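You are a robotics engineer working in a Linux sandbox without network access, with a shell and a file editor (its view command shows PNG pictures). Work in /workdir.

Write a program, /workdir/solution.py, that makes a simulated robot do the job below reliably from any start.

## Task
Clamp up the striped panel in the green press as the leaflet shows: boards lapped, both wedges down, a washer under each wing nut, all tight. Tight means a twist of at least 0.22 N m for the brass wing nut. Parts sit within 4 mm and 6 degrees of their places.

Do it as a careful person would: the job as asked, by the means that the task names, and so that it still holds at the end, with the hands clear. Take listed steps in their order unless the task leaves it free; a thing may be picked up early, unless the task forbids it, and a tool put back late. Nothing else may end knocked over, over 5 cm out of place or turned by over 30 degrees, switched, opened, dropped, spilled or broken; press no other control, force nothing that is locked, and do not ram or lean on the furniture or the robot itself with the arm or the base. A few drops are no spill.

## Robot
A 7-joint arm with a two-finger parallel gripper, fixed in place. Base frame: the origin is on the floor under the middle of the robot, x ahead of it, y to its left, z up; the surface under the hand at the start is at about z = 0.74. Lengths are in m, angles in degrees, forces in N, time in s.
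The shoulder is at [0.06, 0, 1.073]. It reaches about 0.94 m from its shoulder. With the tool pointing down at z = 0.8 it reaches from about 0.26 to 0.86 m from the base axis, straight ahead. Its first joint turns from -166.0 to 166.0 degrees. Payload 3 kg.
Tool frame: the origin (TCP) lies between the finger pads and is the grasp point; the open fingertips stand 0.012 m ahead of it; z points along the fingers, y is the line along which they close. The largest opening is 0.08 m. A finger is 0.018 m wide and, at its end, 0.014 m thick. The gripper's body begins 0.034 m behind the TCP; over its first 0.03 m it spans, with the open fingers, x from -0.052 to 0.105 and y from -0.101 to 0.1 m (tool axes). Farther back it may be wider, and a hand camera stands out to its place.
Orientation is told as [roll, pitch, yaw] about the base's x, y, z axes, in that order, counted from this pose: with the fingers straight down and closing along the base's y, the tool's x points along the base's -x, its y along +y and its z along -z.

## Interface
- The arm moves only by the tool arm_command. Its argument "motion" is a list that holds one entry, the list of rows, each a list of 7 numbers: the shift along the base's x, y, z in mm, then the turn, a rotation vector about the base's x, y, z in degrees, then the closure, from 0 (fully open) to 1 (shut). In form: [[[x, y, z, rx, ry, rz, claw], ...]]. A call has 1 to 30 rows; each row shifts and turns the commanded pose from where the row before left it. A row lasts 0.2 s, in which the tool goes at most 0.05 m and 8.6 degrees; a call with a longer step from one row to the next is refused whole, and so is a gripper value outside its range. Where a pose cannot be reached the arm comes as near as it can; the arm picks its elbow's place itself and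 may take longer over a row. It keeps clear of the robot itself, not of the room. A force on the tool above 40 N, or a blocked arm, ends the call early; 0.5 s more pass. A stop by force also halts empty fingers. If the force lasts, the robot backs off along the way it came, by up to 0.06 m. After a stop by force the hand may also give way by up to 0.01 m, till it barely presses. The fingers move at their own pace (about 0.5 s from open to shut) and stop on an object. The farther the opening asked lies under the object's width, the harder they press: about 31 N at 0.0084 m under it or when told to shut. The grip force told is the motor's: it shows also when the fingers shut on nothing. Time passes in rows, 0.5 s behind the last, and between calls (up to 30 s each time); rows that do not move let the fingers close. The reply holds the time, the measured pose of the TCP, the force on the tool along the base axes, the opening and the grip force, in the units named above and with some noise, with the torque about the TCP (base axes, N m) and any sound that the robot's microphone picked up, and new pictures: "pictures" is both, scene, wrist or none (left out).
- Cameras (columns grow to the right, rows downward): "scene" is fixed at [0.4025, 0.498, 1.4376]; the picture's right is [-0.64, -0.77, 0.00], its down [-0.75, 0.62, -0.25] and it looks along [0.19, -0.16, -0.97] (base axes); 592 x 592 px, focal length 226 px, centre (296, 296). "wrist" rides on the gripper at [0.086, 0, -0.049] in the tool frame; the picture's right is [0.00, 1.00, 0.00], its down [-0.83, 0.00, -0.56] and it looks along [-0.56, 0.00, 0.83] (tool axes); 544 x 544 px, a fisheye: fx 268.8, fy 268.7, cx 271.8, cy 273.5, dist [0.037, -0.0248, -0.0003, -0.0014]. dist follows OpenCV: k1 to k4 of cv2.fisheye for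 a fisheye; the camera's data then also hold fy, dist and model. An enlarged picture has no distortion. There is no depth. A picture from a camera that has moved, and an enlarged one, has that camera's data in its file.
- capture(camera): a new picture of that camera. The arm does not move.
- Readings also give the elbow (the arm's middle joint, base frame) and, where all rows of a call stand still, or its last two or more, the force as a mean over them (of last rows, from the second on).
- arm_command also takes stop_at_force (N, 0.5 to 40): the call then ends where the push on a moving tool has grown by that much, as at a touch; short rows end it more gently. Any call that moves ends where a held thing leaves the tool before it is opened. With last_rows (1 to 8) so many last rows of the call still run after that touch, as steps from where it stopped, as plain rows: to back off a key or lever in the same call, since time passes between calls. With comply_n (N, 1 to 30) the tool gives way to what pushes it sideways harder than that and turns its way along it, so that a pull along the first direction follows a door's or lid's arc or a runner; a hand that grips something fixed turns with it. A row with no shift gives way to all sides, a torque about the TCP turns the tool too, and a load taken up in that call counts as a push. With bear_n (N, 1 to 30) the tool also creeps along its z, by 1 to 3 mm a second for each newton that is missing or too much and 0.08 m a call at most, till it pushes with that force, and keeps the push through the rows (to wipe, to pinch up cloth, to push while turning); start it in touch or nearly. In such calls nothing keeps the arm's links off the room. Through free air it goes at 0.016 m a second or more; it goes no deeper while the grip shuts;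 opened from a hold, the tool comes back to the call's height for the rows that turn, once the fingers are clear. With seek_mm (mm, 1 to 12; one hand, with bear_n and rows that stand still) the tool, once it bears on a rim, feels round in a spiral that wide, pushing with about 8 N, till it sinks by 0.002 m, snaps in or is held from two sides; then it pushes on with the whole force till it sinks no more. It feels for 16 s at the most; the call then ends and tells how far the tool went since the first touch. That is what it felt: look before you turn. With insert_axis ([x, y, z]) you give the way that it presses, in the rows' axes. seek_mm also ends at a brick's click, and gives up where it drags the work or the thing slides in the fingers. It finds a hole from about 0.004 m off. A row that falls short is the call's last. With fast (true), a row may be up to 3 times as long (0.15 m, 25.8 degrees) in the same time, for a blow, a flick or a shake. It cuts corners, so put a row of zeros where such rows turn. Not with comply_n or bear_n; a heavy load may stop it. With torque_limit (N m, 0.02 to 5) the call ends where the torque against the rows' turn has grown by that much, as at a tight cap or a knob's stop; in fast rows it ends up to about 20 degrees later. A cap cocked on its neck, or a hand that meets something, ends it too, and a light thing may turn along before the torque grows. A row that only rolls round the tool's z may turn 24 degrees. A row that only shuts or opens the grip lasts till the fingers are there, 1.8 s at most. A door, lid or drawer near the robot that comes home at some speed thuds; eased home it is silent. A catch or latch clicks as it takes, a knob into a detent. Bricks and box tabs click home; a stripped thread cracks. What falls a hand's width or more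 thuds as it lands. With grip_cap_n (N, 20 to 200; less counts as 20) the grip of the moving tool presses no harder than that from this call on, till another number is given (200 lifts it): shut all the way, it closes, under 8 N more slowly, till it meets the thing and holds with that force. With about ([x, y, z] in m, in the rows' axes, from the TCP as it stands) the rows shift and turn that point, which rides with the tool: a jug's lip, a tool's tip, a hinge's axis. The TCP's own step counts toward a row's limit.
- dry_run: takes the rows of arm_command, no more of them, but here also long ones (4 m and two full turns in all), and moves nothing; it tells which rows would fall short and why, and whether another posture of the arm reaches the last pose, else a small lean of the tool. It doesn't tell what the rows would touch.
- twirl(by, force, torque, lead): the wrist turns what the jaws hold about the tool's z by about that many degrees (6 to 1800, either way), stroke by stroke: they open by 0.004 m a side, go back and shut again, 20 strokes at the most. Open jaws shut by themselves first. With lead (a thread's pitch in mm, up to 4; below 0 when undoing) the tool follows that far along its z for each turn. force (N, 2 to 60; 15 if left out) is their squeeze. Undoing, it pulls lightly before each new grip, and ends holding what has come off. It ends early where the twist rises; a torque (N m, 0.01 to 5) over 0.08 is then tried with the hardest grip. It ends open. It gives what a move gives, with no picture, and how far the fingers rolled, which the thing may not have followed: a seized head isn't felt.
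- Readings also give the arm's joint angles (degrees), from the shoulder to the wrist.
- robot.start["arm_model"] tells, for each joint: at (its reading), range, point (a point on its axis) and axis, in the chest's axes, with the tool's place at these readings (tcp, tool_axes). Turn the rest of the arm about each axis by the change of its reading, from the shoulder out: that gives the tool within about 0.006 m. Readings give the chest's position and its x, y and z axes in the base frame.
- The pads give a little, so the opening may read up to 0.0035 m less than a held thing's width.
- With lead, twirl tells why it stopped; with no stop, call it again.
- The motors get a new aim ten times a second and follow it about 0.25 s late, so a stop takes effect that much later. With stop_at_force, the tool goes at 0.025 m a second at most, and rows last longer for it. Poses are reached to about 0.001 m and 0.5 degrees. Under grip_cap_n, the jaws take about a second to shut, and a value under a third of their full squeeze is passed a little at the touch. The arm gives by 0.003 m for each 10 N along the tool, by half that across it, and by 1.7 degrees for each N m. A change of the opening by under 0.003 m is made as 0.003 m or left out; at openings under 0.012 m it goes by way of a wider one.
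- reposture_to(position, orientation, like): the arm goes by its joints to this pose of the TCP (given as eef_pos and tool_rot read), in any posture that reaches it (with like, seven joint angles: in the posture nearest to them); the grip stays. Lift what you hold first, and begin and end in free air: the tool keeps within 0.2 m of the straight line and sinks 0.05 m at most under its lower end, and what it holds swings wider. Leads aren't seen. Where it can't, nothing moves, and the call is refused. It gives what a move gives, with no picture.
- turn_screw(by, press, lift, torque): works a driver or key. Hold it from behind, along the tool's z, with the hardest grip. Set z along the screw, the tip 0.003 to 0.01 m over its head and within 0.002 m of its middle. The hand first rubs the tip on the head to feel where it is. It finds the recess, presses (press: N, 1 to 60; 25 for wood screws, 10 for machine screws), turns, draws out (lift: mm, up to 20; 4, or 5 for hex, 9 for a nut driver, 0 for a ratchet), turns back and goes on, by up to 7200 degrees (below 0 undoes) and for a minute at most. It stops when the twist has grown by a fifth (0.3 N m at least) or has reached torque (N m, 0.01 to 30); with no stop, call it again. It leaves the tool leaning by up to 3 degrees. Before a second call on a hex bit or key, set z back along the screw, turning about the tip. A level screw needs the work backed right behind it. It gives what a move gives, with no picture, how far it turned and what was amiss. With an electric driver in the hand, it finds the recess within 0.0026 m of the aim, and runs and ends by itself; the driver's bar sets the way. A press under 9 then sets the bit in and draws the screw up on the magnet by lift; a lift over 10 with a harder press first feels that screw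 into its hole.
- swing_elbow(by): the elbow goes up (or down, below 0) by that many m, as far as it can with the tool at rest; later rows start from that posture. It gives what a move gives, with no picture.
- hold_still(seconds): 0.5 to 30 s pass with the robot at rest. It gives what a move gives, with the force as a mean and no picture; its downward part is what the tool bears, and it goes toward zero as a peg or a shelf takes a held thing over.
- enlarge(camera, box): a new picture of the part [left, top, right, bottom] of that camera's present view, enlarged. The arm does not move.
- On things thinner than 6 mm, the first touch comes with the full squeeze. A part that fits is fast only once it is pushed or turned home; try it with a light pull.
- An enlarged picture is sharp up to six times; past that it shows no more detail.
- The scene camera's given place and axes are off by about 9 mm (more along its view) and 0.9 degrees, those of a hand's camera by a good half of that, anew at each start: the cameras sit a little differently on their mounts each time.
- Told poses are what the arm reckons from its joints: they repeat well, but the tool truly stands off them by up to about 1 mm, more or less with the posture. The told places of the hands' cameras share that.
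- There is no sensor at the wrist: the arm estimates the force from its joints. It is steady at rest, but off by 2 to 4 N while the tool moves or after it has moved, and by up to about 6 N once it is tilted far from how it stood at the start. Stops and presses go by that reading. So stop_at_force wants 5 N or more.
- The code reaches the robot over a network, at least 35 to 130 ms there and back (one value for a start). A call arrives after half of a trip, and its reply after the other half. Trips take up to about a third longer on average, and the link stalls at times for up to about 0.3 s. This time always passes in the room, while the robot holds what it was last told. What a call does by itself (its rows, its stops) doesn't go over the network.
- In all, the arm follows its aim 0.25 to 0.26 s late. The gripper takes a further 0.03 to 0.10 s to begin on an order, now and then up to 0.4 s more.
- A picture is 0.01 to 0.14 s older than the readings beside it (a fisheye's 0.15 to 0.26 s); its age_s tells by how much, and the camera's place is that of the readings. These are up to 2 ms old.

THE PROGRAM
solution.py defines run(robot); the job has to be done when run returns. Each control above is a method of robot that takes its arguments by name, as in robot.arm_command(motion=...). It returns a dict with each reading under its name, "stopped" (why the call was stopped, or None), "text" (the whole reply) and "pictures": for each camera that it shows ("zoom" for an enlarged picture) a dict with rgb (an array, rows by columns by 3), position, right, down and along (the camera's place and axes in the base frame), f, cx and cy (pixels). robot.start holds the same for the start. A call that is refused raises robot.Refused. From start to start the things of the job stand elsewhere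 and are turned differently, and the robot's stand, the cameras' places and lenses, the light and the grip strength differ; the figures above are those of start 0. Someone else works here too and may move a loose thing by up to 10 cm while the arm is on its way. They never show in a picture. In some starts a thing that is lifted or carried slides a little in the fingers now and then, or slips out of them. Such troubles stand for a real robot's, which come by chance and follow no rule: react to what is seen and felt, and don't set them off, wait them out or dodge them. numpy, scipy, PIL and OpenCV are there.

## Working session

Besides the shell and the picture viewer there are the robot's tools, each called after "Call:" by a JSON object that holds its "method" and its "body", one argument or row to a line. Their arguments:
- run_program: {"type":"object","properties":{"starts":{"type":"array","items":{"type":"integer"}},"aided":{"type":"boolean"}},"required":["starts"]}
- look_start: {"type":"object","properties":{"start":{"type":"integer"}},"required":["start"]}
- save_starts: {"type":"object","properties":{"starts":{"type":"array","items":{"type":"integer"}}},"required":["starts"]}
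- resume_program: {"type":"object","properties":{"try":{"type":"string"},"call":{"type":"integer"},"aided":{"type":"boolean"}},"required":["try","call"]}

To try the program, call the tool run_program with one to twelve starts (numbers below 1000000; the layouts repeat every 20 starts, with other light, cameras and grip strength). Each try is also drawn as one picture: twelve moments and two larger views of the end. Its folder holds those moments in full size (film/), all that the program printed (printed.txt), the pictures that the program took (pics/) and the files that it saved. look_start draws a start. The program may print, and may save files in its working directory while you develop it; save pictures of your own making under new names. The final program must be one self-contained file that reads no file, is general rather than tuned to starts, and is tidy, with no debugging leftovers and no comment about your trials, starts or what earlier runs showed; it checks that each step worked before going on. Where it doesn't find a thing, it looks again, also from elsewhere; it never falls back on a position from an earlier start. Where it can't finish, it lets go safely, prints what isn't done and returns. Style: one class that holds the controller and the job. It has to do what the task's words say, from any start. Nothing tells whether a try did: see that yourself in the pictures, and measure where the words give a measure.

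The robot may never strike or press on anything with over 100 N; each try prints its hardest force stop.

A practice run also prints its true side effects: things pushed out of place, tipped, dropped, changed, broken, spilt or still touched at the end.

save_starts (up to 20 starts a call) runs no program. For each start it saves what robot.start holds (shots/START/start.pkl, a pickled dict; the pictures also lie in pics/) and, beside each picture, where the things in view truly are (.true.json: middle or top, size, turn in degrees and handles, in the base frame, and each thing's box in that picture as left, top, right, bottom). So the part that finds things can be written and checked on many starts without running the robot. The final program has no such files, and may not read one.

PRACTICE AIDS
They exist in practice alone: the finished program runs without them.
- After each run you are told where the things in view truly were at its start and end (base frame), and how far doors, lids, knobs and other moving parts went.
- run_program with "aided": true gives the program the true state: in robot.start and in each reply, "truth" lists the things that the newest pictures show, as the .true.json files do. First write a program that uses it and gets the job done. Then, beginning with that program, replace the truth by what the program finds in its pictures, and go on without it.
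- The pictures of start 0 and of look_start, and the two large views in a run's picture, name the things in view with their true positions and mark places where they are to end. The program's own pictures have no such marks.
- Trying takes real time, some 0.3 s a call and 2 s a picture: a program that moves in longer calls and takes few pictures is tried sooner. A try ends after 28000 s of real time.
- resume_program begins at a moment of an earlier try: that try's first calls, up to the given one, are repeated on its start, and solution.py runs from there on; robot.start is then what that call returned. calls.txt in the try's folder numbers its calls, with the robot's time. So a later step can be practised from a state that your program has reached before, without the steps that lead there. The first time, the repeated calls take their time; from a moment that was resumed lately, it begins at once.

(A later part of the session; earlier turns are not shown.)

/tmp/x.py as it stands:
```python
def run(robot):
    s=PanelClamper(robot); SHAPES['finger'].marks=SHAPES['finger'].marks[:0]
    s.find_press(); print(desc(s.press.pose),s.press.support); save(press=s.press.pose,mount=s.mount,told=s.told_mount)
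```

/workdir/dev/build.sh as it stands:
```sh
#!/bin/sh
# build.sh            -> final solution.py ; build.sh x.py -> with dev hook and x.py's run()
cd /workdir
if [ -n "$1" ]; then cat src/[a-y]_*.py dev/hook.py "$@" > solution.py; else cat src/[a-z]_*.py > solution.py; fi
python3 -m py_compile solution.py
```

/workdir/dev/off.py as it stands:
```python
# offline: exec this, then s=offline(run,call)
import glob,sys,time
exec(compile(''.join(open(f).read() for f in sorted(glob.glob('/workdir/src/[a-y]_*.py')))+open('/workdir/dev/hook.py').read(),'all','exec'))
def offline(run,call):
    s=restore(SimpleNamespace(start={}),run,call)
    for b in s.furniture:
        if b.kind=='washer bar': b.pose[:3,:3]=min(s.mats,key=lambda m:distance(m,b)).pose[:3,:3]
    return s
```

```bash
cd /workdir && sed -n 261,480p src/g_handle.py
```

```text
                self.move(self.tool @ pose(step), stride=6, rest=2)
            if self.opening < 2.5 * MM:
                raise Mishap(f"the {part.kind} has slipped out of the fingers")
            views.append(self.look_at(thing(part.kind, self.tool @ part.taken_as), 0.014, 0.09))
        view = views[1]
        view.layers += views[0].layers
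        part.pose = view.tool @ part.taken_as
        twists = spins((0, 1, 0), range(-24, 25, 3)) + spins(UP, (NUT_FLATS, -NUT_FLATS)) * (part.kind == "nut")
        doubts = spread((2, 0.3, 0.35), (0.3, 1.5, 0.3)), spread((4, 0.3, 4), (0.3, 5, 0.3))
        stayed = relocate(part, view, (), view.tool, twists, (12, 0, 9), doubts)
        if part.support < 0.2:
            raise Mishap(f"the {part.kind} does not sit well in the fingers")
        part.in_hand = inverse(view.tool) @ part.pose
        if not stayed:
            part.taken_as = part.in_hand

    def let_go(self):
        width, self.held = self.held.grip.width, None
        self.set_opening(width + 2 * RELEASE_SLACK)
        self.move(along_tool(self.tool, -APPROACH), stride=12, rest=2)

    def lay_aside(self, plan):
        """Sets the held part down on a mat, and sees how it has come to lie."""
        part = self.held
        self.travel(shifted(plan.goal, UP * 0.04) @ plan.grip.pose, rest=2)
        with suppress(Mishap):
            self.see_in_hand()
        target = plan.goal @ inverse(part.in_hand)
        drop = self.release_height(part, target, part.grip.width, plan.drop + 4 * MM)
        self.lower(shifted(plan.goal, UP * plan.drop) @ plan.grip.pose if drop is None
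                   else shifted(target, UP * drop))
        self.let_go()
        part.pose, self.wanted = plan.goal, None
        self.find_again(part, stayed=True)

    def push(self, plan):
        """Pushes a part along the bench, and sees how it has come to lie."""
        part = plan.part
        self.set_opening(0)
        self.travel(along_tool(plan.start, -APPROACH), rest=2)
        self.see_again(part)
        if not self.lower(plan.start):
            raise Mishap(f"the fingers did not get behind the {part.kind}")
        self.move(plan.end, stride=4, stop_at_force=12)
        self.move(shifted(self.tool, 3 * MM * unit((plan.start - plan.end)[:3, 3])))
        part.pose, self.wanted = plan.goal, None
        self.find_again(part, stayed=True)

    def plan_aside(self, parts):
        """The best way to lay one of some parts aside, or None."""
        plans = []
        for part in reversed(parts):
            if all(plan.cost > ONLY_MOVED for plan in plans):
                most_drop = RIGHTS_ITSELF[family_of(part.kind)][1]
                plans += filter(None, [self.plan(part, GRIPS[part.kind], self.goals_aside(part), most_drop)])
        return min(plans, key=lambda plan: plan.cost, default=None)

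    def make_handy(self, parts):
        """None of these parts can be taken as its place needs it: moves one of them, or what hems it in."""
        plan = self.plan_aside(parts)
        push = None if plan and plan.risk < SHUNNED else self.plan_push(parts)
        if not (plan or push):
            plan = self.plan_aside([other for other in self.loose if other not in parts
                                    and any(gap_between(part, other, 0.03) < 0.03 for part in parts)])
            push = None if plan else self.plan_sweep(parts)
        if push:
            self.push(push)
        elif plan:
            self.pick(plan)
            self.lay_aside(plan)
        else:
            self.take_on(parts[0])
            raise Impasse(f"there is no way to take the {parts[0].kind}")

    def fetch(self, place):
        """Takes a part for a place; returns the seat that its grip suits."""
        for _ in range(5):
            self.lift_elbow()
            parts = self.parts_for(place)
            if not parts:
                raise Impasse(f"no {place.kind} was found")
            parts = list(filter(self.on_press, parts)) or parts
            plans = []
            for part in parts:
                if all(plan.risk > 0.8 for plan in plans):
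                    plans += filter(None, [self.plan_for_press(part, place)])
            if plans:
                plan = min(plans, key=lambda plan: plan.cost)
                self.pick(plan)
                return inverse(self.press.pose) @ plan.goal
            self.make_handy(parts)
        raise Mishap(f"the {place.kind} does not come to lie as it is needed")

    def free_hand(self):
        """After a mishap: sets down what is still held, opens the fingers and draws back."""
        self.command([STILL] * 2)
        part = self.held
        if part:
            part.pose = self.tool @ part.in_hand
        if part and self.opening > 2.5 * MM:
            self.move(shifted(self.tool, 0.02 * UP), stride=6)
            plan = self.landing(part, part.grip, self.goals_aside(part)(part.grip), 0.02)
            if plan is None:
                raise Mishap(f"there is no room to set the {part.kind} down")
            self.lay_aside(plan)
        else:
            self.held = None
            if self.claw == 1 and self.opening > 2.5 * MM:
                self.set_opening(self.opening + 0.008)
            self.move(along_tool(self.tool, -APPROACH), stride=12)

    def recover(self):
        self.free_hand()
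        self.set_opening(FULL_OPENING)
        self.find_press_again()
        part, self.wanted = self.wanted, None
        if part:
            self.find_again(part, stayed=self.on_press(part))

    def persist(self, what, action, *arguments):
        """Does something, and tries anew after a mishap."""
        mishaps = []
        while len(mishaps) < MOST_MISHAPS and mishaps.count(Impasse) < MOST_IMPASSES:
            try:
                if mishaps:
                    self.recover()
                return action(*arguments)
            except Mishap as mishap:
                print(f"A try with the {what} failed: {mishap}.")
                mishaps.append(type(mishap))
        raise Mishap(f"every try with the {what} failed")

    def install(self, place, put, secure=None):
        """Fetches a part and puts it in its place, unless a try that seemed to fail has left it there."""
        def attempt():
            part = next((part for part, seat in product(self.loose, place.seats)
                         if part.kind == place.kind and sits_at(part, self.press.pose @ seat)), None)
            if part:
                self.take_on(part)
            else:
                part = put(self.fetch(place), place.most_drop)
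            if secure:
                secure(part)
            return self.count_in(part)

        return self.persist(place.kind, attempt)

    # ------------------------------------------------------------ putting parts in

    def hand_at(self, x, y, z):
        """The tool's pose at a point of the press (mm), the fingers closing along the press."""
        return pose(apply(self.press.pose, np.array([x, y, z]) * MM),
                    tool_axes(self.facing))

    def hover(self, seat):
        """Holds the part just over its seat; returns the tool's pose that would put it there."""
        part, rise = self.held, 0.0

        def tool_over_seat(height):
            return self.press.pose @ shifted(seat, UP * height) @ inverse(part.in_hand)

        def check_press():
            part.pose = self.tool @ part.in_hand
            view = self.look(apply(self.tool, block((-30, 75), (-60, 60), (5, 50)) * MM))
            if not self.follow_press(view, [part]):
                raise Mishap("the press is no longer where it was")

        while min(gap_between(self.carried(tool_over_seat(rise))[-1], other) for other in self.fixed) < 3 * MM:
            rise += MM
        self.travel(tool_over_seat(rise + 0.03), rest=2)
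        check_press()
        for _ in range(3):
            before = part.in_hand
            self.move(tool_over_seat(rise + 0.012) @ pose(-SIDESTEP), stride=6, rest=2)
            check_press()
            self.see_in_hand()
            if angle_between(before[:3, 2], part.in_hand[:3, 2]) < 4:
                break
        self.move(tool_over_seat(rise + 0.006), tool_over_seat(rise), stride=6, rest=1)
        self.settle(tool_over_seat(rise), 0.25 * MM)
        return tool_over_seat(0)

    def insert(self, seat, most_drop, force=8, short=2 * MM):
        """Lowers the held part toward its seat, as far as the hand has room. If it sticks, tries beside that."""
        part = self.held
        for aside in FEELERS:
            seated = self.hover(shifted(seat, (seat @ inverse(part.in_hand))[:3, :2] @ aside))
            drop = self.release_height(part, seated, part.grip.width, most_drop + 4 * MM)
            if drop is None:
                raise Mishap(f"the {part.kind} has slid too far in the fingers")
            self.lower(shifted(seated, UP * drop), force)
            if self.tool[2, 3] < seated[2, 3] + drop + short:
                return
            self.move(shifted(self.tool, 0.01 * UP), stride=5)
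        raise Mishap(f"the {part.kind} did not go in")

    def see_placed(self, part, seat):
        """Finds a part that was let go near its seat; tells whether it sits there."""
        part.pose = self.press.pose @ seat
        view = self.look(apply(self.tool, block((-60, 90), (-80, 80), (45, 80)) * MM))
        self.follow_press(view, [part])
        part.pose = self.press.pose @ seat
        relocate(part, view, self.fixed, part.pose, spins(UP, np.linspace(-3, 3, 9)), (6, 0, 0),
                 [spread((2, 0.7, 0.7), 1)] * 2)
        return part.support > 0.28 and sits_at(part, self.press.pose @ seat)

    def count_in(self, part):
        part.seat, self.wanted = inverse(self.press.pose) @ part.pose, None
        self.placed.append(part)
        return part

    def put(self, seat, most_drop):
        part = self.held
        self.insert(seat, most_drop)
        self.let_go()
        if not self.see_placed(part, seat):
            part.pose = self.press.pose @ seat
            raise Mishap(f"the {part.kind} does not sit in its place")
        return part
```

```bash
cd /workdir && cat src/h_job.py src/z_run.py; cat /tmp/r145.py; cat dev/full.py dev/smoke.py
```

```text
    # ------------------------------------------------------------ the panel and the wedges

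    def lay_cauls(self, height):
        for y in (56, -56):
            self.install(order("caul", 0, y, height), self.put)

    def close_panel(self):
        """Pushes the boards that are in the press together, against the fence."""
        boards = [part for part in self.placed if family_of(part.kind) == "board"]
        places = FIRST_BOARD_X + BOARD_PITCH * np.arange(len(boards))
        free = boards[-1].seat[0, 3] / MM + 38
        self.set_opening(0)
        self.travel(self.hand_at(free, 0, 55))
        self.lower(self.hand_at(free, 0, 30.5))
        self.move(self.hand_at(places[-1] + 29.5, 0, 30.5), stride=1.2, rest=2, stop_at_force=10)
        self.move(self.hand_at(free, 0, 30.5), self.hand_at(free, 0, 60), self.hand_at(places[-1], -10, 85),
                  stride=10, rest=2)
        for board, x in zip(boards, places):
            board.seat = pose((x * MM, *board.seat[1:3, 3]))
        self.placed.remove(boards[-1])
        closed = self.see_placed(boards[-1], boards[-1].seat)
        self.count_in(boards[-1])
        if not closed:
            raise Mishap("the boards did not close up")

    def lay_panel(self):
        x = FIRST_BOARD_X
        for index, (kind, walnut) in enumerate(PANEL):
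            if kind == "last board" or x > FIRST_BOARD_X + BOARD_PITCH * index + 6:
                self.persist("boards", self.close_panel)
                x = self.placed[-1].seat[0, 3] / MM + BOARD_PITCH
            board = self.install(order(kind, x + BOARD_GAP, 0, 23.3, (0,), 9, walnut), self.put)
            x = max(board.seat[0, 3] / MM + 40 * abs(board.seat[1, 0]), x + BOARD_GAP / 2) + BOARD_PITCH

    def put_wedge(self, seat, most_drop):
        part = self.held
        self.insert(seat, most_drop, force=20, short=15 * MM)
        seat = shifted(seat, UP * ((self.tool @ part.in_hand)[2, 3] - (self.press.pose @ seat)[2, 3]))
        self.let_go()
        part.pose = self.press.pose @ seat
        return part

    def press_wedge(self, wedge):
        """Presses a wedge down with the shut fingers, which also measure how far down it is."""
        x, y, z = wedge.seat[:3, 3] / MM
        self.set_opening(0)
        self.travel(self.hand_at(x, y, z + 48))
        for past in (5, 8, 10, 11):
            self.move(self.hand_at(x, y, WEDGE_DOWN - past), stride=1.5, rest=2)
            proud = apply(inverse(self.press.pose), self.tool[:3, 3])[2] / MM - WEDGE_DOWN
            self.move(shifted(self.tool, (past + proud + 4) * MM * UP), stride=10, rest=1)
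            if proud < 1:
                break
        wedge.seat[2, 3] = (26.5 + max(proud, 0)) * MM
        wedge.pose = self.press.pose @ wedge.seat
        if abs(proud) > 3:
            raise Mishap("a wedge is not down in its slot")

    def set_wedges(self):
        wedges = []
        for y in (22, -22):
            wedges.append(self.install(order("wedge", 97.4, y, 30, most_drop=8), self.put_wedge))
            self.persist("wedge", self.press_wedge, wedges[-1])
        for wedge in wedges:
            self.persist("wedge", self.press_wedge, wedge)

    # ------------------------------------------------------------ the washers and the nuts

    def lay_washers(self):
        for x, y, _ in STUDS / MM:
            self.install(order("washer", x, y, 48.4, range(0, 360, 15), 8), self.put)

    @property
    def holds_hub(self):
        return 0.014 < self.opening < 0.021

    def hand_on(self, nut, yaw, rise=0.0):
        return pose(nut.pose[:3, 3] + UP * (NUT_GRIP + rise), tool_axes(yaw))

    def stroke_start(self, nut):
        """The yaw at which the fingers meet the flats of a nut's hub with room for a stroke."""
        least = heading(nut.pose[:3, 3]) + STROKE_END + 45
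        return least + (heading(nut.pose[:3, 0]) - NUT_FLATS - least) % 180

    def come_to_nut(self, nut):
        """Brings the open fingers round a nut that stands on its stud, unless they are there."""
        if np.linalg.norm((self.tool - self.hand_on(nut, 0))[:3, 3]) < 8 * MM:
            return
        self.move(shifted(self.tool, 0.03 * UP), stride=12)
        self.lift_elbow()
        self.set_opening(0.03)
        yaw = self.stroke_start(nut)
        self.travel(self.hand_on(nut, yaw, 0.03), rest=2)
        self.follow_press(self.look(apply(self.tool, block((-60, 90), (-80, 80), (45, 80)) * MM)))
        self.see_nut(nut)
        yaw += wrapped(self.stroke_start(nut) - yaw, 180)
        self.move(self.hand_on(nut, yaw, 0.025))
        if not self.lower(self.hand_on(nut, yaw, 3 * MM)):
            raise Mishap("the fingers did not get round a nut")
        self.set_opening(NUT_SWEEP)

    def grip_nut(self, nut):
        """Winds the open fingers back round a nut and shuts them on its hub."""
        start = self.stroke_start(nut)
        self.command([(0, 0, 3, 0, 0, 0), *roll_rows(start - lean_and_yaw(self.tool)[1])])
        self.move(self.hand_on(nut, start))
        self.settle(self.hand_on(nut, start), 1.2 * MM)
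        self.set_opening(0)
        if not self.holds_hub:
            raise Mishap("the fingers did not close on a nut's hub")

    def stroke(self, nut, degrees, torque, stride=22.5):
        """Screws the gripped nut on and lets go of it; tells how far it went and whether a torque ended that."""
        start = lean_and_yaw(self.tool)[1]
        degrees = min(degrees, start - heading(self.tool[:3, 3]) - STROKE_END)
        self.command(roll_rows(-degrees, stride), torque_limit=torque)
        resisted, yaw = "torque" in (self.reading["stopped"] or ""), lean_and_yaw(self.tool)[1]
        self.set_opening(NUT_SWEEP)
        nut.pose = pose(nut.pose[:3, 3] - UP * THREAD_PITCH * (start - yaw) / 360, turn(UP, yaw + NUT_FLATS))
        nut.seat = inverse(self.press.pose) @ nut.pose
        return start - yaw, resisted

    def see_nut(self, nut):
        """Finds a nut on its stud and its gap to the washer, and follows the press if that was dragged."""
        view = self.look(nut.pose[:3, 3] + block((-24, 24), (-24, 24), (-18, 18)) * MM)
        under = min((part for part in self.placed if part.kind == "washer"), key=lambda part: distance(part, nut))
        seen, washer = nut_over_washer(nut, under.pose[2, 3], view)
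        if seen.support < 0.28 or washer.support < 0.2 or seen.support + washer.support < 0.72:
            raise Mishap("a nut is not seen on its stud")
        nut.gap = (seen.pose - washer.pose)[2, 3] - NUT_OVER_WASHER
        stud = np.copysign(STUDS[0, :2], under.seat[:2, 3])
        yaw = heading((inverse(self.press.pose) @ seen.pose)[:3, 0])
        nut.seat = pose((*stud, under.seat[2, 3] + NUT_OVER_WASHER + nut.gap), turn(UP, yaw))
        off = (seen.pose - self.press.pose @ nut.seat)[:3, 3] * (1, 1, 0)
        dragged = unit(off) * max(0.0, np.linalg.norm(off) - 1.2 * MM)
        self.shift_press(thing("press", shifted(self.press.pose, dragged)))
        nut.pose = self.press.pose @ nut.seat

    def put_nut(self, seat, most_drop):
        """Sets the held nut on its stud and, unless it has slid in the fingers, gives it half a turn."""
        nut = self.held
        self.insert(shifted(seat, -1.5 * MM * UP), most_drop, short=3.5 * MM)
        nut.pose = self.press.pose @ seat
        if lean_of(self.tool) < 1.4 and np.linalg.norm(nut.in_hand[:2, 3]) < 2 * MM and self.holds_hub:
            self.held = None
            self.stroke(nut, 180, NUT_TORQUES[0])
        else:
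            self.let_go()
        self.see_nut(nut)
        return nut

    def start_nut(self, nut):
        """Bears on a nut and turns it till its thread has taken, unless it rides up on the stud."""
        self.come_to_nut(nut)
        for strokes in count():
            if nut.gap < NUT_STARTED:
                return
            if strokes == 8 or (strokes and nut.gap > NUT_COCKED):
                raise Mishap("a nut's thread does not take")
            self.grip_nut(nut)
            self.move(shifted(self.tool, -1.5 * MM * UP))
            self.stroke(nut, 180, NUT_TORQUES[0])
            self.see_nut(nut)

    def run_down(self, nut):
        """Screws a nut down till it nearly meets its washer."""
        self.start_nut(nut)
        for _ in range(8):
            if nut.gap < NUT_GAP + 0.25 * MM:
                return
            degrees = min((nut.gap - NUT_GAP) / THREAD_PITCH * 360, 900)
            while degrees > 30:
                self.grip_nut(nut)
                turned, resisted = self.stroke(nut, degrees, NUT_TORQUES[0])
                degrees = 0 if resisted else degrees - max(turned, 30)
            self.see_nut(nut)
        raise Mishap("a nut does not run down its stud")

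    def tighten(self, nut, torque):
        self.come_to_nut(nut)
        for _ in range(8):
            self.grip_nut(nut)
            _, resisted = self.stroke(nut, 180, torque, stride=6)
            self.see_nut(nut)
            if resisted and nut.gap < 0.8 * MM:
                return
        raise Mishap("a nut does not come tight")

    def screw_nuts(self):
        nuts = []
        for x, y, _ in STUDS / MM:
            nuts.append(self.install(order("nut", x, y, 63.1, range(0, 360, 15), 0), self.put_nut, self.start_nut))
            self.persist("nut", self.run_down, nuts[-1])
        for torque, nut in product(NUT_TORQUES, nuts):
            self.persist("nut", self.tighten, nut, torque)

    # ------------------------------------------------------------ the job

    def get_ready(self):
        self.find_press()
        self.locate_leaflet()
        self.take_stock()
        self.furniture += [thing("washer bar", pose((*part.pose[:2, 3], WASHER_BAR_Z), mat.pose[:3, :3]))
                           for part, mat in product(self.loose, self.mats)
                           if part.kind == "washer" and lowest(part) > MAT_Z + 4 * MM and distance(part, mat) < 0.25]

    def stand_clear(self):
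        with suppress(Mishap, self.robot.Refused):
            self.free_hand()
        if self.press:
            with suppress(Mishap, self.robot.Refused):
                self.travel(self.hand_at(0, 0, 250))

    def steps(self):
        return [("finding the press and the parts", self.get_ready),
                ("the lower cauls", lambda: self.lay_cauls(8.3)),
                ("the boards", self.lay_panel),
                ("the wedges", self.set_wedges),
                ("the upper cauls", lambda: self.lay_cauls(38.3)),
                ("the washers", self.lay_washers),
                ("the wing nuts", self.screw_nuts)]

    def work(self):
        steps = self.steps()
        try:
            while steps:
                steps[0][1]()
                steps.pop(0)
            print("The panel is clamped up.")
        except (Mishap, self.robot.Refused) as trouble:
            print(f"Stopped because {trouble}. Not done: {', '.join(name for name, _ in steps)}.")
        self.stand_clear()


def run(robot):
    PanelClamper(robot).work()
def run(robot):
    s=restore(robot,'043_start145',771,805); s.claw=1-NUT_SWEEP/FULL_OPENING
    nut=min((p for p in s.loose if p.kind=='nut'),key=lambda p:np.linalg.norm(apply(inverse(s.press.pose),p.pose[:3,3])[:2]*1e3-(451,-69)))
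    place=order("nut",132,56,63.1,range(0,360,15),0); first=[1]
    def fetch(pl):
        del s.fetch; s.take_on(nut); return place.seats[0]
    def put(seat,d):
        if not first: return s.put_nut(seat,d)
        first.pop(); nut.pose=pose((s.press.pose@seat)[:3,3]-UP*.0006,turn(UP,lean_and_yaw(s.tool)[1]+NUT_FLATS)); s.see_nut(nut); return nut
    s.fetch=fetch
    def job():
        n=s.install(place,put,s.start_nut); s.persist('nut',s.run_down,n)
    LIMIT[0]=1800; quietly(s,job)
def run(robot):
    s=PanelClamper(Counting(robot)); quietly(s,s.work)
def run(robot):
    s=PanelClamper(Counting(robot)); LIMIT[0]=520; quietly(s,s.work)
```

```bash
cd /workdir && cat dev/hook.py && sed -i 's/LIMIT\[0\]=1800/LIMIT[0]=2400/' /tmp/r145.py && sh dev/build.sh /tmp/r145.py && tail -40 runs/047_start145/out.txt | cut -c1-200
```

```text
import pickle as _pk, time as _tm, os as _os, traceback as _tb
cv2.setNumThreads(1); import warnings; warnings.filterwarnings('ignore','Gimbal')
np.set_printoptions(precision=2,suppress=True,linewidth=170)
LIMIT=[8000]; LOG=[]; NOTES=[]; CALLS=[0]; KEYS={'stopped','text','time_s','eef_pos','tool_rot','force','ft_torque','gripper_width','gripper_force','joint angles','elbow','chest position','chest axes','pictures'}
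def desc(T): return f"{T[:3,3]*1e3} {Rotation.from_matrix(T[:3,:3]).as_euler('xyz',degrees=True).round(1)}"
class Counting:
    def __init__(s,r): s._r=r
    def __getattr__(s,n):
        a=getattr(s._r,n)
        if n in('start','Refused'): return a
        def f(**k):
            if _tm.time()-T0>LIMIT[0]: raise RuntimeError('watchdog')
            CALLS[0]+=1; r=a(**k)
            if r.get('stopped'): print('   [%d] %s stopped: %s'%(CALLS[0],n,r['stopped'][:70]),r.get('eef_pos'),r.get('force'),r.get('ft_torque'),r.get('gripper_width'))
            X={k:r[k] for k in set(r)-KEYS if not any(w in k for w in('mean force','hardest press','stops so far','joints allow','times; it has','taken','stopped in row'))}
            if X: print('   [%d] extra:'%CALLS[0],str(X)[:230])
            return r
        return f
def _wrap(name,after=None,before=None):
    old=getattr(PanelClamper,name)
    def f(self,*a,**k):
        t=_tm.process_time(); b=before(self,*a,**k) if before else None
        r=old(self,*a,**k)
        try: after and after(self,r,b,_tm.process_time()-t,*a,**k)
        except Exception as e: print('hook',name,repr(e))
        return r
    setattr(PanelClamper,name,f)
def _lk(self,v,b,t,*a,**k):
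    LOG.append(SimpleNamespace(**{k:x for k,x in vars(v).items() if k in('f','centre','tool','camera','opening')},jpg=cv2.imencode('.jpg',v.rgb[...,::-1],[1,94])[1],tag=getattr(self,'tag',''),call=CALLS[0],parts=[]))
_wrap('look',_lk)
def _mark(*parts): LOG[-1].parts+=[(p.kind,p.pose.copy()) for p in parts]
def _tag(t):
    def f(self,*a,**k): self.tag=t if isinstance(t,str) else t(self,*a,**k)
    return f
def P(self,T): return desc(inverse(self.press.pose)@T)
_N={}
_identify=identify
def identify(group,rough,levels,views,others):
    p=_identify(group,rough,levels,views,others); _N.clear(); _N.update(rough=rough,levels=levels,others=[(o.kind,o.pose) for o in others],part=p); return p
_fit=fit; FITS=[]
def fit(part,*a,**k):
    r=_fit(part,*a,**k); FITS.append(part); del FITS[:-20]; return r
def _ex(self,r,b,t,name,rough,*a):
    n=dict(_N); p=n.pop('part'); p=r or p; p.walnut=getattr(p,'walnut',False); NOTES.append(dict(n,name=name,tag=self.tag,kind=p.kind,pose=p.pose,support=p.support,walnut=p.walnut))
    print(f'[{CALLS[0]}]',self.tag,p.kind,'W' if p.walnut else '',P(self,p.pose),'sup %.2f'%p.support,np.array([x.merit for x in FITS[-8::2]]) if hasattr(p,'merit') else '','cpu %.1f'%t,'' if r else 'REJECTED')
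_wrap('examine',_ex,_tag(lambda s,name,*a:f'{name}{len(NOTES)}'))
_wrap('seek_stray',None,_tag(lambda s,*a:f'stray{CALLS[0]}'))
_strays=strays; STRAYS=[]
def strays(g,c,V,K):
    t=_tm.process_time(); r=_strays(g,c,V,K); STRAYS.append(dict(kind=g.kinds[0],centre=c,call=CALLS[0],known=[(k.kind,k.pose.copy()) for k in K])); print(f'[{CALLS[0]}] strays',g.kinds[0],len(r),'cpu %.0f'%(_tm.process_time()-t)); return r
_wrap('survey',None,_tag(lambda s,*a:f'survey{CALLS[0]}'))
_wrap('find_press',lambda s,*a:print('press',desc(s.press.pose),'%.2f'%s.press.support),_tag('press'))
_wrap('find_press_again',None,_tag('press2'))
_wrap('locate_leaflet',lambda s,*a:print('leaflet',[(P(s,f.pose),round(f.support,2)) for f in s.furniture[3:]]),_tag('leaflet'))
def _sa(self,r,b,t,part): _mark(part); print(f'  [{CALLS[0]}] again',(part.pose-b)[:3,3]*1e3,'rot %.1f'%np.degrees(Rotation.from_matrix(part.pose[:3,:3]@b[:3,:3].T).magnitude()),'sup %.2f'%part.support)
def _sab(self,part): self.tag='again'; return part.pose.copy()
_wrap('see_again',_sa,_sab)
def _ih(self,r,b,t):
    p=self.held; _mark(p); LOG[-1].expected=b; self.tag='hover'; d=p.in_hand@p.grip.pose; print(f'  [{CALLS[0]}] in hand',d[:3,3]*1e3,Rotation.from_matrix(d[:3,:3]).as_rotvec(degrees=True),'sup',np.array([x.support for x in FITS[-6:]]),'open %.1f'%(self.opening*1e3),'SLID' if p.taken_as is not b else '')
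def _ihb(s): s.tag='hand'; return s.held.taken_as
_wrap('hover',None,_tag('hover'))
_wrap('see_in_hand',_ih,_ihb)
def _dr(self,r,b,t,view,*a,**k):
    q=view.tool[:3,3]; LOG[-1].parts.append(('press',self.press.pose)); print('     press moved',(apply(inverse(b),q)-apply(inverse(self.press.pose),q))[:2]*1e3,'sup %.2f'%FITS[-1].support)
_wrap('follow_press',_dr,lambda s,*a,**k:s.press.pose.copy())
def _sp(self,r,b,t,part,goal,*a,**k): _mark(part); print(f'  [{CALLS[0]}] placed',part.kind,P(self,part.pose),'sup %.2f'%part.support,'' if r else 'NOT OK')
_wrap('see_placed',_sp,_tag('placed'))
def _pl(self,r,b,t,part,*a,**k): print('  plan',part.kind,P(self,part.pose),'none' if r is None else f'grip {desc(r.grip.pose)} slack {r.slack*1e3:.1f} drop {r.drop*1e3:.1f} risk {r.risk:.1f} cost {r.cost:.1f} to {P(self,r.goal)}','cpu %.1f'%t)
_wrap('plan',_pl)
for _n in('push','sweep'): _wrap('plan_'+_n,lambda s,r,b,t,p,n=_n: print('  '+n,p[0].kind,P(s,(r.part if r else p[0]).pose),'none' if r is None else f'to {P(s,r.goal)} from {P(s,r.start)}','cpu %.1f'%t))
_now=nut_over_washer
def nut_over_washer(nut,level,view):
    a,w=_now(nut,level,view)
    if LOG: _mark(a,w); print(f'    [{CALLS[0]}] nut gap %.2f'%(((a.pose-w.pose)[2,3]-NUT_OVER_WASHER)*1e3),'yaw off %.0f'%wrapped(heading(a.pose[:3,0])-heading(nut.pose[:3,0]),180),'sup %.2f %.2f'%(a.support,w.support),'off',view.tool[:2,:2].T@(a.pose-nut.pose)[:2,3]*1e3,'tool off',view.tool[:2,:2].T@(view.tool-nut.pose)[:2,3]*1e3)
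    return a,w
_wrap('see_nut',None,_tag('nut'))
def _st(t): return lambda s,r,*a,**k: print(f'    [{CALLS[0]}] {t}',r if isinstance(r,(bool,np.bool_)) else '',P(s,s.tool),np.array(s.reading['force']),'Tz %.2f'%s.reading['ft_torque'][2],'open %.1f'%(s.opening*1e3))
for _n in('insert','close_panel'): _wrap(_n,_st(_n))
_wrap('stroke',lambda s,r,b,t,nut,deg,tq,**k: (k or r[1]) and print(f'    [{CALLS[0]}] stroke {r[0]:.0f} {r[1]} limit {tq} Tz open',s.reading['ft_torque'][2]))
_wrap('press_wedge',lambda s,r,b,t,w: print('  wedge',r,desc(w.seat)))
_wrap('persist',lambda s,r,b,t,what,*a,**k: checkpoint(s,what))
_wrap('get_ready',lambda s,r,*a,**k: checkpoint(s,'stock '+str({n:s.missing(n) for n in FAMILIES if s.missing(n)})))
def _slim(x):
    if isinstance(x,list): return [_slim(y) for y in x]
    if isinstance(x,SimpleNamespace) and hasattr(x,'kind'): return SimpleNamespace(**{k:v for k,v in vars(x).items() if k not in('shape','rivals')})
    return x
def _fat(x):
    if isinstance(x,list): return [_fat(y) for y in x]
    if isinstance(x,SimpleNamespace) and hasattr(x,'kind'): x.kind=x.kind.replace('bars','bar'); x.shape=SHAPES[x.kind]; x.number=next(NUMBERS)
    return x
T0=_tm.time()
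def checkpoint(s,name=''):
    d={k:_slim(v) for k,v in vars(s).items() if k not in('robot','reading') and not callable(v)}; d['lens']={k:v for k,v in s.lens.items() if k!='rgb'}
    d['reading']={k:v for k,v in s.reading.items() if k!='pictures'}
    _pk.dump(d,open(f'ck_{CALLS[0]}.pkl','wb')); print(f'== call {CALLS[0]} t={s.reading["time_s"]:.0f} cpu={_tm.process_time():.0f} real={_tm.time()-T0:.0f}',name)
def restore(robot,run,call,at=None):
    s=PanelClamper.__new__(PanelClamper)
    for k,v in _pk.load(open(f'/workdir/runs/{run}/ck_{call}.pkl','rb')).items(): setattr(s,k,_fat(v))
    s.robot=Counting(robot); CALLS[0]=at or call
    if 'eef_pos' in robot.start: s.reading=robot.start
    return s
def save(s=None,**more):
    if s is not None and s.press: more.update(press=s.press.pose,mount=s.mount,furniture=[(f.kind,f.pose) for f in s.furniture])
    _pk.dump(dict(views=LOG,notes=NOTES,strays=STRAYS,**more),open('log.pkl','wb'))
def quietly(s,job):
    import contextlib
    with open('out.txt','w',buffering=1) as out, contextlib.redirect_stdout(out):
        try: job()
        except Exception: print(_tb.format_exc().strip())
        finally: checkpoint(s,'end'); save(s)
    L=open('out.txt').read().splitlines(); print('failed tries',sum(l.startswith('A try') for l in L),'|',L[-2][:150],'|',L[-1])
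     press moved [-0.23 -0.12] sup 0.55
  [882] in hand [-0.76 -0.14 -0.14] [ 0.04 -1.82 -0.14] sup [0.7  0.7  0.7  0.69 0.7  0.7 ] open 16.8 
   [890] arm_command stopped: stopped in row 5: the force on the tool changed by as much as was aske [0.5345, 0.0831, 0.8324] [1.0, 1.1, 0.6] [-0.27, -0.02, 0.04] 0.0168
    [890] insert  [132.42  55.25  72.53] [179.9  -1.7  52.5] [1.  1.1 0.6] Tz 0.04 open 16.8
    [893] nut gap 6.27 yaw off -0 sup 0.76 0.84 off [-0.6   0.66] tool off [-1.05  0.83]
     press moved [ 0.41 -0.4 ] sup 0.52
    [898] nut gap 6.25 yaw off 0 sup 0.73 0.86 off [-0.44  0.67] tool off [0.87 0.01]
    [908] nut gap 6.53 yaw off -2 sup 0.78 0.67 off [ 2.41 -0.41] tool off [ 2.65 -0.04]
Traceback (most recent call last):
  File "solution.py", line 2403, in quietly
    try: job()
         ~~~^^
  File "solution.py", line 2418, in job
    n=s.install(place,put,s.start_nut); s.persist('nut',s.run_down,n)
  File "solution.py", line 1987, in install
    return self.persist(place.kind, attempt)
           ~~~~~~~~~~~~^^^^^^^^^^^^^^^^^^^^^
  File "solution.py", line 2318, in f
    r=old(self,*a,**k)
  File "solution.py", line 1968, in persist
    return action(*arguments)
  File "solution.py", line 1984, in attempt
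    secure(part)
    ~~~~~~^^^^^^
  File "solution.py", line 2223, in start_nut
    self.stroke(nut, 180, NUT_TORQUES[0])
    ~~~~~~~~~~~^^^^^^^^^^^^^^^^^^^^^^^^^^
  File "solution.py", line 2318, in f
    r=old(self,*a,**k)
  File "solution.py", line 2177, in stroke
    self.command(roll_rows(-degrees, stride), torque_limit=torque)
    ~~~~~~~~~~~~^^^^^^^^^^^^^^^^^^^^^^^^^^^^^^^^^^^^^^^^^^^^^^^^^^
  File "solution.py", line 1206, in command
    self.reading = self.robot.arm_command(motion=[rows[first:first + 30]], **options)
                   ~~~~~~~~~~~~~~~~~~~~~~^^^^^^^^^^^^^^^^^^^^^^^^^^^^^^^^^^^^^^^^^^^^
  File "solution.py", line 2307, in f
    if _tm.time()-T0>LIMIT[0]: raise RuntimeError('watchdog')
                               ^^^^^^^^^^^^^^^^^^^^^^^^^^^^^^
RuntimeError: watchdog
== call 914 t=1367 cpu=15 real=1803 end
```

Call:
{"method": "resume_program", "body": {
  "try": "043_start145",
  "call": 805
}}

```text
start 145: the program ran to its end; ended at 1444 s after 157 calls; force stops 0; side effects: none; picture: runs/048_start145/film.png
truly, at the start (base frame, m): walnut edge board middle [0.56, 0.465, 0.755], turned -87.0 degrees; pale lapped board middle [0.55, 0.657, 0.755], turned -87.0 degrees; walnut lapped board middle [0.301, 0.561, 0.75], turned 3.0 degrees; pale lapped board middle [0.557, 0.529, 0.755], turned -87.0 degrees; walnut lapped board middle [0.553, 0.593, 0.755], turned -87.0 degrees; pale edge board middle [0.419, 0.564, 0.755], turned -9.0 degrees; beech wedge middle [0.446, 0.433, 0.774], turned -27.0 degrees; beech wedge middle [0.347, 0.436, 0.774], turned -154.0 degrees; oak caul middle [0.456, -0.003, 0.756], turned 1.0 degrees; thick washer middle [0.478, -0.208, 0.758], turned -89.0 degrees; oak caul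 middle [0.456, -0.051, 0.756], turned 1.0 degrees; thick washer middle [0.517, -0.208, 0.758], turned -89.0 degrees; oak caul middle [0.457, -0.099, 0.756], turned 1.0 degrees; thick washer middle [0.557, -0.208, 0.758], turned -89.0 degrees; oak caul middle [0.457, -0.147, 0.756], turned 1.0 degrees; thick washer middle [0.596, -0.207, 0.758], turned -89.0 degrees
truly, at the end (base frame, m): walnut edge board middle [0.485, 0.301, 0.783], turned -92.0 degrees; pale lapped board middle [0.482, 0.211, 0.783], turned -92.0 degrees; walnut lapped board middle [0.482, 0.182, 0.783], turned -92.0 degrees; pale lapped board middle [0.485, 0.271, 0.783], turned -92.0 degrees; walnut lapped board middle [0.484, 0.241, 0.783], turned -92.0 degrees; pale edge board middle [0.481, 0.151, 0.783], turned -92.0 degrees; beech wedge middle [0.458, 0.121, 0.786], turned -92.0 degrees; beech wedge middle [0.502, 0.12, 0.786], turned 88.0 degrees; oak caul middle [0.426, 0.219, 0.798], turned -92.0 degrees; thick washer middle [0.542, 0.348, 0.808], turned -151.0 degrees; oak caul middle [0.426, 0.219, 0.768], turned 88.0 degrees; thick washer middle [0.534, 0.084, 0.808], turned 134.0 degrees; oak caul middle [0.538, 0.216, 0.768], turned 88.0 degrees; thick washer middle [0.422, 0.088, 0.808], turned -90.0 degrees; oak caul middle [0.539, 0.216, 0.798], turned 88.0 degrees; thick washer middle [0.431, 0.352, 0.808], turned -163.0 degrees
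failed tries 1 | == call 962 t=1444 cpu=15 real=651 nut | == call 962 t=1444 cpu=15 real=651 end
```

```bash
cd /workdir && cat runs/048_start145/out.txt | cut -c1-190
```

```text
    [806] nut gap -0.53 yaw off 7 sup 0.43 0.25 off [-19.17   1.05] tool off [-1.3  0.6]
A try with the nut failed: a nut is not seen on its stud.
     press moved [0.02 0.24] sup 0.68
[817] nut0 nut  [132.6   59.79  64.7 ] [-0.5 12.8 78.6] sup 0.60  cpu 7.0 
  plan nut [132.6   59.79  64.7 ] [-0.5 12.8 78.6] grip [ 0.   0.  10.5] [180.    0.  157.5] slack 5.0 drop 0.0 risk 0.4 cost 0.5 to [132.   56.   63.1] [   0.    0. -105.] cpu 0.2
  [822] again [-0.34  0.23  0.3 ] rot 0.3 sup 0.78
     press moved [0.55 1.17] sup 0.58
     press moved [ 0.22 -0.08] sup 0.56
  [834] in hand [ 0.52 -0.15 -0.03] [ 0.01 -0.29 -0.12] sup [0.67 0.69 0.69 0.69 0.7  0.7 ] open 16.8 SLID
   [842] arm_command stopped: stopped in row 5: the force on the tool changed by as much as was aske [0.535, 0.084, 0.8363] [1.3, 0.8, -1.3] [-0.08, 0.11, 0.1] 0.0168
     press moved [0.02 0.19] sup 0.57
     press moved [-0.04 -0.21] sup 0.56
  [850] in hand [ 0.44 -0.17  0.04] [ 0.01 -0.62 -0.16] sup [0.67 0.68 0.68 0.67 0.68 0.67] open 16.8 
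   [852] arm_command stopped: stopped in row 5: the force on the tool changed by as much as was aske [0.5351, 0.0841, 0.8362] [0.8, 1.5, -1.6] [-0.3, -0.05, 0.14] 0.0168
     press moved [-0.02  0.12] sup 0.56
     press moved [ 0.35 -0.2 ] sup 0.55
  [860] in hand [ 0.25 -0.15  0.01] [ 0.05 -1.13 -0.18] sup [0.66 0.66 0.66 0.66 0.66 0.65] open 16.8 
   [868] arm_command stopped: stopped in row 5: the force on the tool changed by as much as was aske [0.5362, 0.0826, 0.8368] [-0.6, 0.2, 0.5] [-0.02, -0.13, 0.05] 0.0168
     press moved [-0.34  0.23] sup 0.56
     press moved [ 0.01 -0.1 ] sup 0.57
  [876] in hand [ 0.3  -0.16 -0.05] [ 0.04 -1.52 -0.17] sup [0.68 0.68 0.68 0.68 0.68 0.68] open 16.8 
   [884] arm_command stopped: stopped in row 5: the force on the tool changed by as much as was aske [0.534, 0.0844, 0.8326] [0.0, 0.2, 1.2] [-0.02, -0.14, 0.03] 0.0168
    [884] insert  [131.31  54.65  72.73] [179.9  -1.7  52.4] [0.  0.2 1.2] Tz 0.03 open 16.8
    [887] nut gap 6.31 yaw off -0 sup 0.76 0.85 off [-0.52  0.15] tool off [-2.73  0.25]
     press moved [ 0.11 -0.23] sup 0.52
    [892] nut gap 6.39 yaw off 0 sup 0.75 0.83 off [-0.5   0.17] tool off [ 0.7  -0.75]
    [902] nut gap 6.52 yaw off -3 sup 0.77 0.69 off [ 2.09 -0.02] tool off [0.61 0.19]
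    [909] nut gap 5.76 yaw off -1 sup 0.76 0.68 off [ 1.45 -0.6 ] tool off [ 0.72 -0.38]
== call 909 t=1362 cpu=14 real=333 nut
    [941] nut gap 2.67 yaw off 3 sup 0.71 0.74 off [ 0.94 -0.36] tool off [ 0.12 -0.02]
    [962] nut gap 0.21 yaw off 0 sup 0.73 0.75 off [ 0.57 -0.08] tool off [0.32 0.3 ]
== call 962 t=1444 cpu=15 real=651 nut
== call 962 t=1444 cpu=15 real=651 end
```

```bash
cd /workdir && cat dev/cross.py; cat dev/plans.py; cat dev/ed.py
```

```text
import sys; A=sys.argv[1:]; sys.argv=sys.argv[:1]
exec(open('/workdir/dev/plans.py').read())
from multiprocessing import Pool
L={}
for r in sorted(glob.glob('/workdir/runs/0[23][0-9]_*')):
    r=os.path.basename(r)
    if r[:3] in('028','029','030','031','032','034','037','038','039','040'):
        try: s=stock(r)
        except Exception: continue
        if s and len(s.loose)==20 and not s.placed and len(s.mats)==2: L[int(r[9:])%20]=r
def fresh(k):
    s=stock(L[k])
    for a,v in dict(failed_picks=[],false_patches=[]).items(): setattr(s,a,v)
    if not any(f.kind=='wall lamp' for f in s.furniture): s.furniture.append(thing('wall lamp',s.bench))
    return s
def one(ij):
    i,j=ij; s,o=fresh(i),fresh(j); C=o.bench@inverse(s.bench)
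    for p in s.loose+s.furniture+[s.press]: p.pose=C@p.pose
    s.bench,s.chest,s.arm=o.bench,o.chest,o.arm
    return i,j,play(s)
if __name__=='__main__':
  if not A:
    for k in sorted(L):
        s=fresh(k); sh=apply(s.chest,s.arm['point'][0]); R=collections.defaultdict(list)
        for p in s.loose: R[family_of(p.kind)].append(np.linalg.norm(p.pose[:2,3]-sh[:2]))
        print(k,L[k],(apply(inverse(s.bench),sh)*1e3).round(),' '.join('%s %.2f-%.2f'%(n,min(R[n]),max(R[n])) for n in FAMILIES))
  else:
    g=np.random.default_rng(int(A[1])); pairs=[(i,j) for i in L for j in L]; g.shuffle(pairs)
    with Pool(2) as pool:
        for i,j,r in pool.imap(one,[eval(a) for a in A[2:]] or pairs[:int(A[0])]):
            if ':' in r or A[2:]: print(i,j,r if A[2:] else [w[0]+w[w.index(':'):] for w in r.split() if ':' in w],flush=True)
exec(open('/workdir/dev/why.py').read())
import io,contextlib,os
def orders(): return [order('caul',0,y,8.3) for y in(56,-56)]+[order(k,-82.5+30.3*i,0,23.3,(0,),9,w) for i,(k,w) in enumerate(PANEL)]+[order('wedge',97.4,y,30,most_drop=8) for y in(22,-22)]+[order('caul',0,y,38.3) for y in(56,-56)]+[order('washer',x,y,48.4,range(0,360,15),8) for x,y,_ in STUDS/MM]+[order('nut',x,y,63.1,range(0,360,15),0) for x,y,_ in STUDS/MM]
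def stock(run):
    cks=sorted(int(f.split('_')[-1][:-4]) for f in glob.glob(f'/workdir/runs/{run}/ck_*'))
    if not cks: return None
    s=offline(run,cks[0])
    if s.missing('wedge') and os.path.exists(f'/workdir/runs/{run}/log.pkl'):
        for n in _pk.load(open(f'/workdir/runs/{run}/log.pkl','rb'))['notes']:
            if n['kind']=='wedge' and n['support']>.65 and s.missing('wedge') and all(distance(p,thing('wedge',n['pose']))>.01 for p in s.loose): s.loose.append(thing('wedge',n['pose'],walnut=False))
    return s
def play(s,upto=99,start=0):
    out=[]; T=['']; last=[None]
    def pick(q): last[0]=q
    def aside(q):
        p=q.part; T[0]+=f'[c{q.cost:.0f} r{q.risk:.1f} l{lean_of(p.pose@q.grip.pose):.0f} t{angle_between(q.goal[:3,2],UP):.0f} d{q.drop*1e3:.0f}]'; p.pose=settled(p.kind,q.goal,MAT_Z).pose; s.loose.remove(p); s.loose.append(p)
    def push(q): T[0]+=f'[push {(s.press.pose[:2,:2].T@(q.goal-q.part.pose)[:2,3]*1e3).round()}]'; q.part.pose=q.goal
    s.pick,s.lay_aside,s.push,s.lift_elbow=pick,aside,push,lambda:0
    s.parts_for=lambda o:[p for p in s.loose if (p.kind,p.walnut)==(o.kind,o.walnut)]
    for o in orders()[start:upto]:
        T[0]=o.kind[0]
        try:
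            with contextlib.redirect_stdout(io.StringIO()): s.fetch(o)
        except Mishap as m: out.append(T[0]+':'+str(m)[:14].upper()); continue
        q=last[0]; p=q.part; out.append(T[0]+(f'{q.drop*1e3:.0f}' if q.drop>.0005 else '')+(f'r{q.risk:.1f}' if q.risk>1.5 else ''))
        s.loose.remove(p); p.pose=s.press.pose@shifted(o.seats[0],UP*{'wedge':-.0035,'nut':-.007}.get(o.kind,0)); s.count_in(p)
    return ' '.join(out)
if len(sys.argv)>1:
  for g in sys.argv[1:]:
    for r in sorted(glob.glob(f'/workdir/runs/{g}')):
        r=os.path.basename(r); s=stock(r); t0=time.time()
        if s: print(r[-2:],play(s),'%.0fs'%(time.time()-t0),flush=True)
import glob
def F(k): return glob.glob(f'/workdir/src/{k}_*.py')[0] if len(k)==1 else k
def sub(f,a,b,n=1):
    f=F(f); s=open(f).read(); assert s.count(a)==1 or (n==0 and a in s),(f,s.count(a),a); open(f,'w').write(s.replace(a,b))
def swap(f,name,new):
    """replace a whole def (module level or method) by new text ('' deletes it)"""
    import re
    f=F(f); s=open(f).read(); m=re.search(r'^( *)def '+name+r'\(',s,re.M); ind=len(m.group(1))
    e=re.compile(r'\n+(?= {0,%d}\S)|\n*\Z'%ind).search(s,s.index('\n',m.end()))
    open(f,'w').write(s[:m.start()]+new.strip('\n')+s[e.start():] if new else s[:m.start()]+s[e.end():])
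```

```bash
cd /workdir && cat dev/why.py | head -30; (time python3 dev/plans.py '043*' '039*') 2>&1 | cut -c1-220
```

```text
exec(open('/workdir/dev/off.py').read())
import collections
def why(s,part,grip,tool=None,extra=4*MM):
    tool=part.pose@grip.pose if tool is None else tool
    lean=angle_between(tool[:3,2],-UP)
    if lean>60: return 'lean'
    for h in hand_parts(tool,grip.width+extra,'body'):
        if lowest(h)<BENCH_Z+.0005: return h.kind+'/bench'
        for o in s.obstacles(without=part):
            if gap_between(h,o,.006)<.0005: return h.kind+'/'+o.kind
    if not s.reaches(tool): return 'reach' if s.joints_for(tool) is None else 'reach2'
    return 'ok'
def near(s,kind,x,y):
    L=s.loose+([s.wanted] if s.wanted else [])
    return min((p for p in L if kind in p.kind),key=lambda p:np.linalg.norm(apply(inverse(s.press.pose),p.pose[:3,3])[:2]*1e3-(x,y)))
def tally(s,p):
    print(p.kind,P(s,p.pose),'r %.3f'%np.linalg.norm(p.pose[:2,3]-(.06,0)))
    for ex in (1,0): print('  exact' if ex else '  other',dict(collections.Counter(why(s,p,g) for g in GRIPS[p.kind] if g.exact==ex)))
def last(run): return max(int(f.split('_')[-1][:-4]) for f in glob.glob(f'/workdir/runs/{run}/ck_*'))
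def before(run,call): return offline(run,max(c for c in (int(f.split('_')[-1][:-4]) for f in glob.glob(f'/workdir/runs/{run}/ck_*')) if c<=call))
def loadviews(run,want):
    D=_pk.load(open(f'/workdir/runs/{run}/log.pkl','rb')); V=[]
    for v in filter(want,D['views']):
        w=make_view(dict(rgb=cv2.imdecode(v.jpg,1)[...,::-1].copy(),f=v.f,cx=v.centre[0]+.5,cy=v.centre[1]+.5),v.tool,inverse(v.tool)@v.camera,v.opening); w.tag=v.tag; w.parts=[thing(*p) for p in v.parts]; w.call=v.call; V.append(w)
    return V
Still running in the background as job /tmp/bash_jobs.1000/0b2dae1b6bc0 (pid 12637).
```

```bash
tail -n 29 /tmp/bash_jobs.1000/0b2dae1b6bc0/stdout | cut -c1-200
```

```text
    return V
41 c16 c16 f3r2.5 l7 l7 l:NO LAPPED BOAR l l7 w w[c19 r2.8 l25 t2 d5] c c[c7 r0.1 l2 t0 d0] w2 w2 w2 w2 n n n n[c7 r1.8 l16 t0 d1] 23s
42 c16 c16 f[c5 r0.8 l0 t0 d0]3 l7 l7 l7 l7 l7 w w c c w2 w2 w2 w2 n n n n[c4 r0.6 l17 t0 d0] 20s
43 c16 c18 f[c7 r0.8 l0 t0 d0]3 l7 l7 l7 l7 l7 w w c c w2 w2 w2 w2 n n n n[c3 r0.3 l9 t0 d0] 17s
44 c16 c16 f3 l7 l7 l7 l7 l7 w w c c[c9 r0.7 l20 t0 d0] w2 w2 w2 w2 n n n n[c6 r1.5 l16 t0 d1] 15s
45 c16 c16 f3 l7 l7 l[c7 r1.4 l1 t0 d0]7 l[c10 r1.2 l11 t0 d2]7 l7 w w c c w2 w2 w2 w2 n n n n 15s
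46 c16 c16 f[c6 r0.8 l0 t0 d0]3 l7 l7 l7 l7 l7 w w[c5 r0.4 l13 t0 d0] c c w2 w2 w2 w2 n n n n[c62 r2.9 l12 t123 d2][c26 r2.7 l15 t44 d6] 26s
48 c16 c16 f3 l7 l7 l[c6 r0.8 l0 t0 d0]7 l7 l7 w w c c[c9 r0.7 l20 t0 d0] w2 w2 w2 w2 n n n[c19 r2.3 l10 t20 d6] n[c59 r1.2 l1 t124 d0][c24 r1.7 l24 t40 d4] 25s
49 c16 c16 f[c5 r0.8 l0 t0 d0]3 l7 l7 l[c6 r0.5 l15 t0 d0]7 l7 l7 w w c c[c6 r0.0 l0 t0 d0] w2 w2 w2 w2 n n n n 29s
50 c16 c16 f[c6 r0.8 l1 t0 d0]3 l7 l7 l[c12 r0.8 l5 t0 d13]7 l7 l7 w w c c w2 w2 w2 w2 n n n n 27s
52 c16 c16 f[c6 r0.8 l0 t0 d0]3 l7 l7 l[c8 r0.6 l15 t0 d0]7 l7 l7 w w[c8 r0.5 l15 t0 d3] c c w2 w2 w2 w2 n n n[c4 r0.0 l1 t0 d0] n[c63 r4.2 l8 t124 d2][c24 r1.7 l24 t40 d4] 42s
56 c16 c16 f3 l7 l7 l[c10 r0.8 l25 t2 d0]7 l7 l7 w w[c8 r1.7 l50 t0 d0] c c[c8 r0.0 l0 t0 d0] w2 w2 w2 w2 n n n n[c59 r0.7 l1 t124 d0][c24 r1.9 l27 t36 d5] 38s
57 c16 c16 f3 l7 l7 l[c6 r0.3 l10 t0 d0]7 l7 l7 w w[c6 r0.8 l11 t0 d4] c c[c8 r0.7 l20 t0 d0] w2 w2 w2 w2 n n n n[c8 r1.8 l11 t0 d2] 31s
20 c16 c16 f[c6 r0.8 l0 t0 d0]3 l7 l7 l7 l7 l7 w w c c w2 w2 w2 w2 n n n n 15s
21 c16 c16 f[c6 r0.8 l0 t0 d0]3 l7 l7 l7 l7 l7 w w[c22 r1.1 l15 t4 d6] c c[c7 r0.0 l1 t0 d0] w2 w2 w2 w2 n n n n[c7 r2.1 l16 t0 d1] 35s
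22 c16 c16 f[c7 r0.8 l0 t0 d0]3 l7 l7 l7 l7 l7 w w c c w2 w2 w2 w2 n n n n[c4 r0.5 l14 t0 d0] 16s
27 c16 c16 f[c6 r0.8 l1 t0 d0]3 l7 l7 l7 l7 l7 w w[c6 r1.6 l4 t0 d0] c c[c8 r0.0 l0 t0 d0] w2 w2 w2 w2 n n n n 24s
29 c16 c16 f[c5 r0.8 l0 t0 d0]3 l7 l7 l[c6 r0.5 l15 t0 d0]7 l7 l7 w w c c[c6 r0.0 l0 t0 d0] w2 w2 w2 w2 n n n n 30s
30 c16 c16 f[c6 r0.8 l0 t0 d0]3 l7 l7 l[c13 r1.7 l5 t0 d13]7 l7 l7 w w c c w2 w2 w2 w2 n n n n 27s
31 c16 c16 f3 l7 l7 l[c7 r1.1 l1 t0 d0]7 l7 l7 w w c c[c7 r0.0 l0 t0 d0] w2 w2 w2 w2 n n n n[c3 r0.0 l1 t0 d0] 22s
33 c16 c16 f3 l7 l7 l7 l7 l7 w[c7 r1.7 l50 t0 d0] w[c22 r0.9 l16 t4 d6] c c[c6 r0.0 l1 t0 d0] w2 w2 w2 w2 n n n[c58 r0.0 l1 t124 d0][c24 r1.9 l27 t36 d5] n[c58 r0.2 l1 t124 d0][c25 r2.6 l42 t40 d0] 67
36 c16 c16 f3 l7 l7 l[c10 r0.8 l25 t2 d0]7 l7 l7 w w[c8 r1.7 l50 t0 d0] c c[c8 r0.0 l1 t0 d0] w2 w2 w2 w2 n n n n[c59 r1.0 l1 t124 d0][c24 r1.9 l27 t36 d5] 47s
37 c16 c16 f3 l7 l7 l[c7 r0.3 l10 t0 d0]7 l7 l7 w w[c6 r0.8 l11 t0 d4] c c w2 w2 w2 w2 n n n n[c8 r1.9 l11 t0 d2] 24s
38 c16 c16 f3 l7 l7 l7 l7 l7 w w c c[c7 r0.0 l0 t0 d0] w2 w2 w2 w2 n n n n 12s
39 c16 c16 f3 l7 l7 l7 l7 l7 w w[c66 r1.1 l32 t89 d0][c6 r1.7 l45 t0 d0] c c[c8 r0.0 l1 t0 d0] w2 w2 w2 w2 n n n n[c3 r0.0 l0 t0 d0] 22s

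real	10m51.035s
user	10m46.050s
sys	0m4.920s
```

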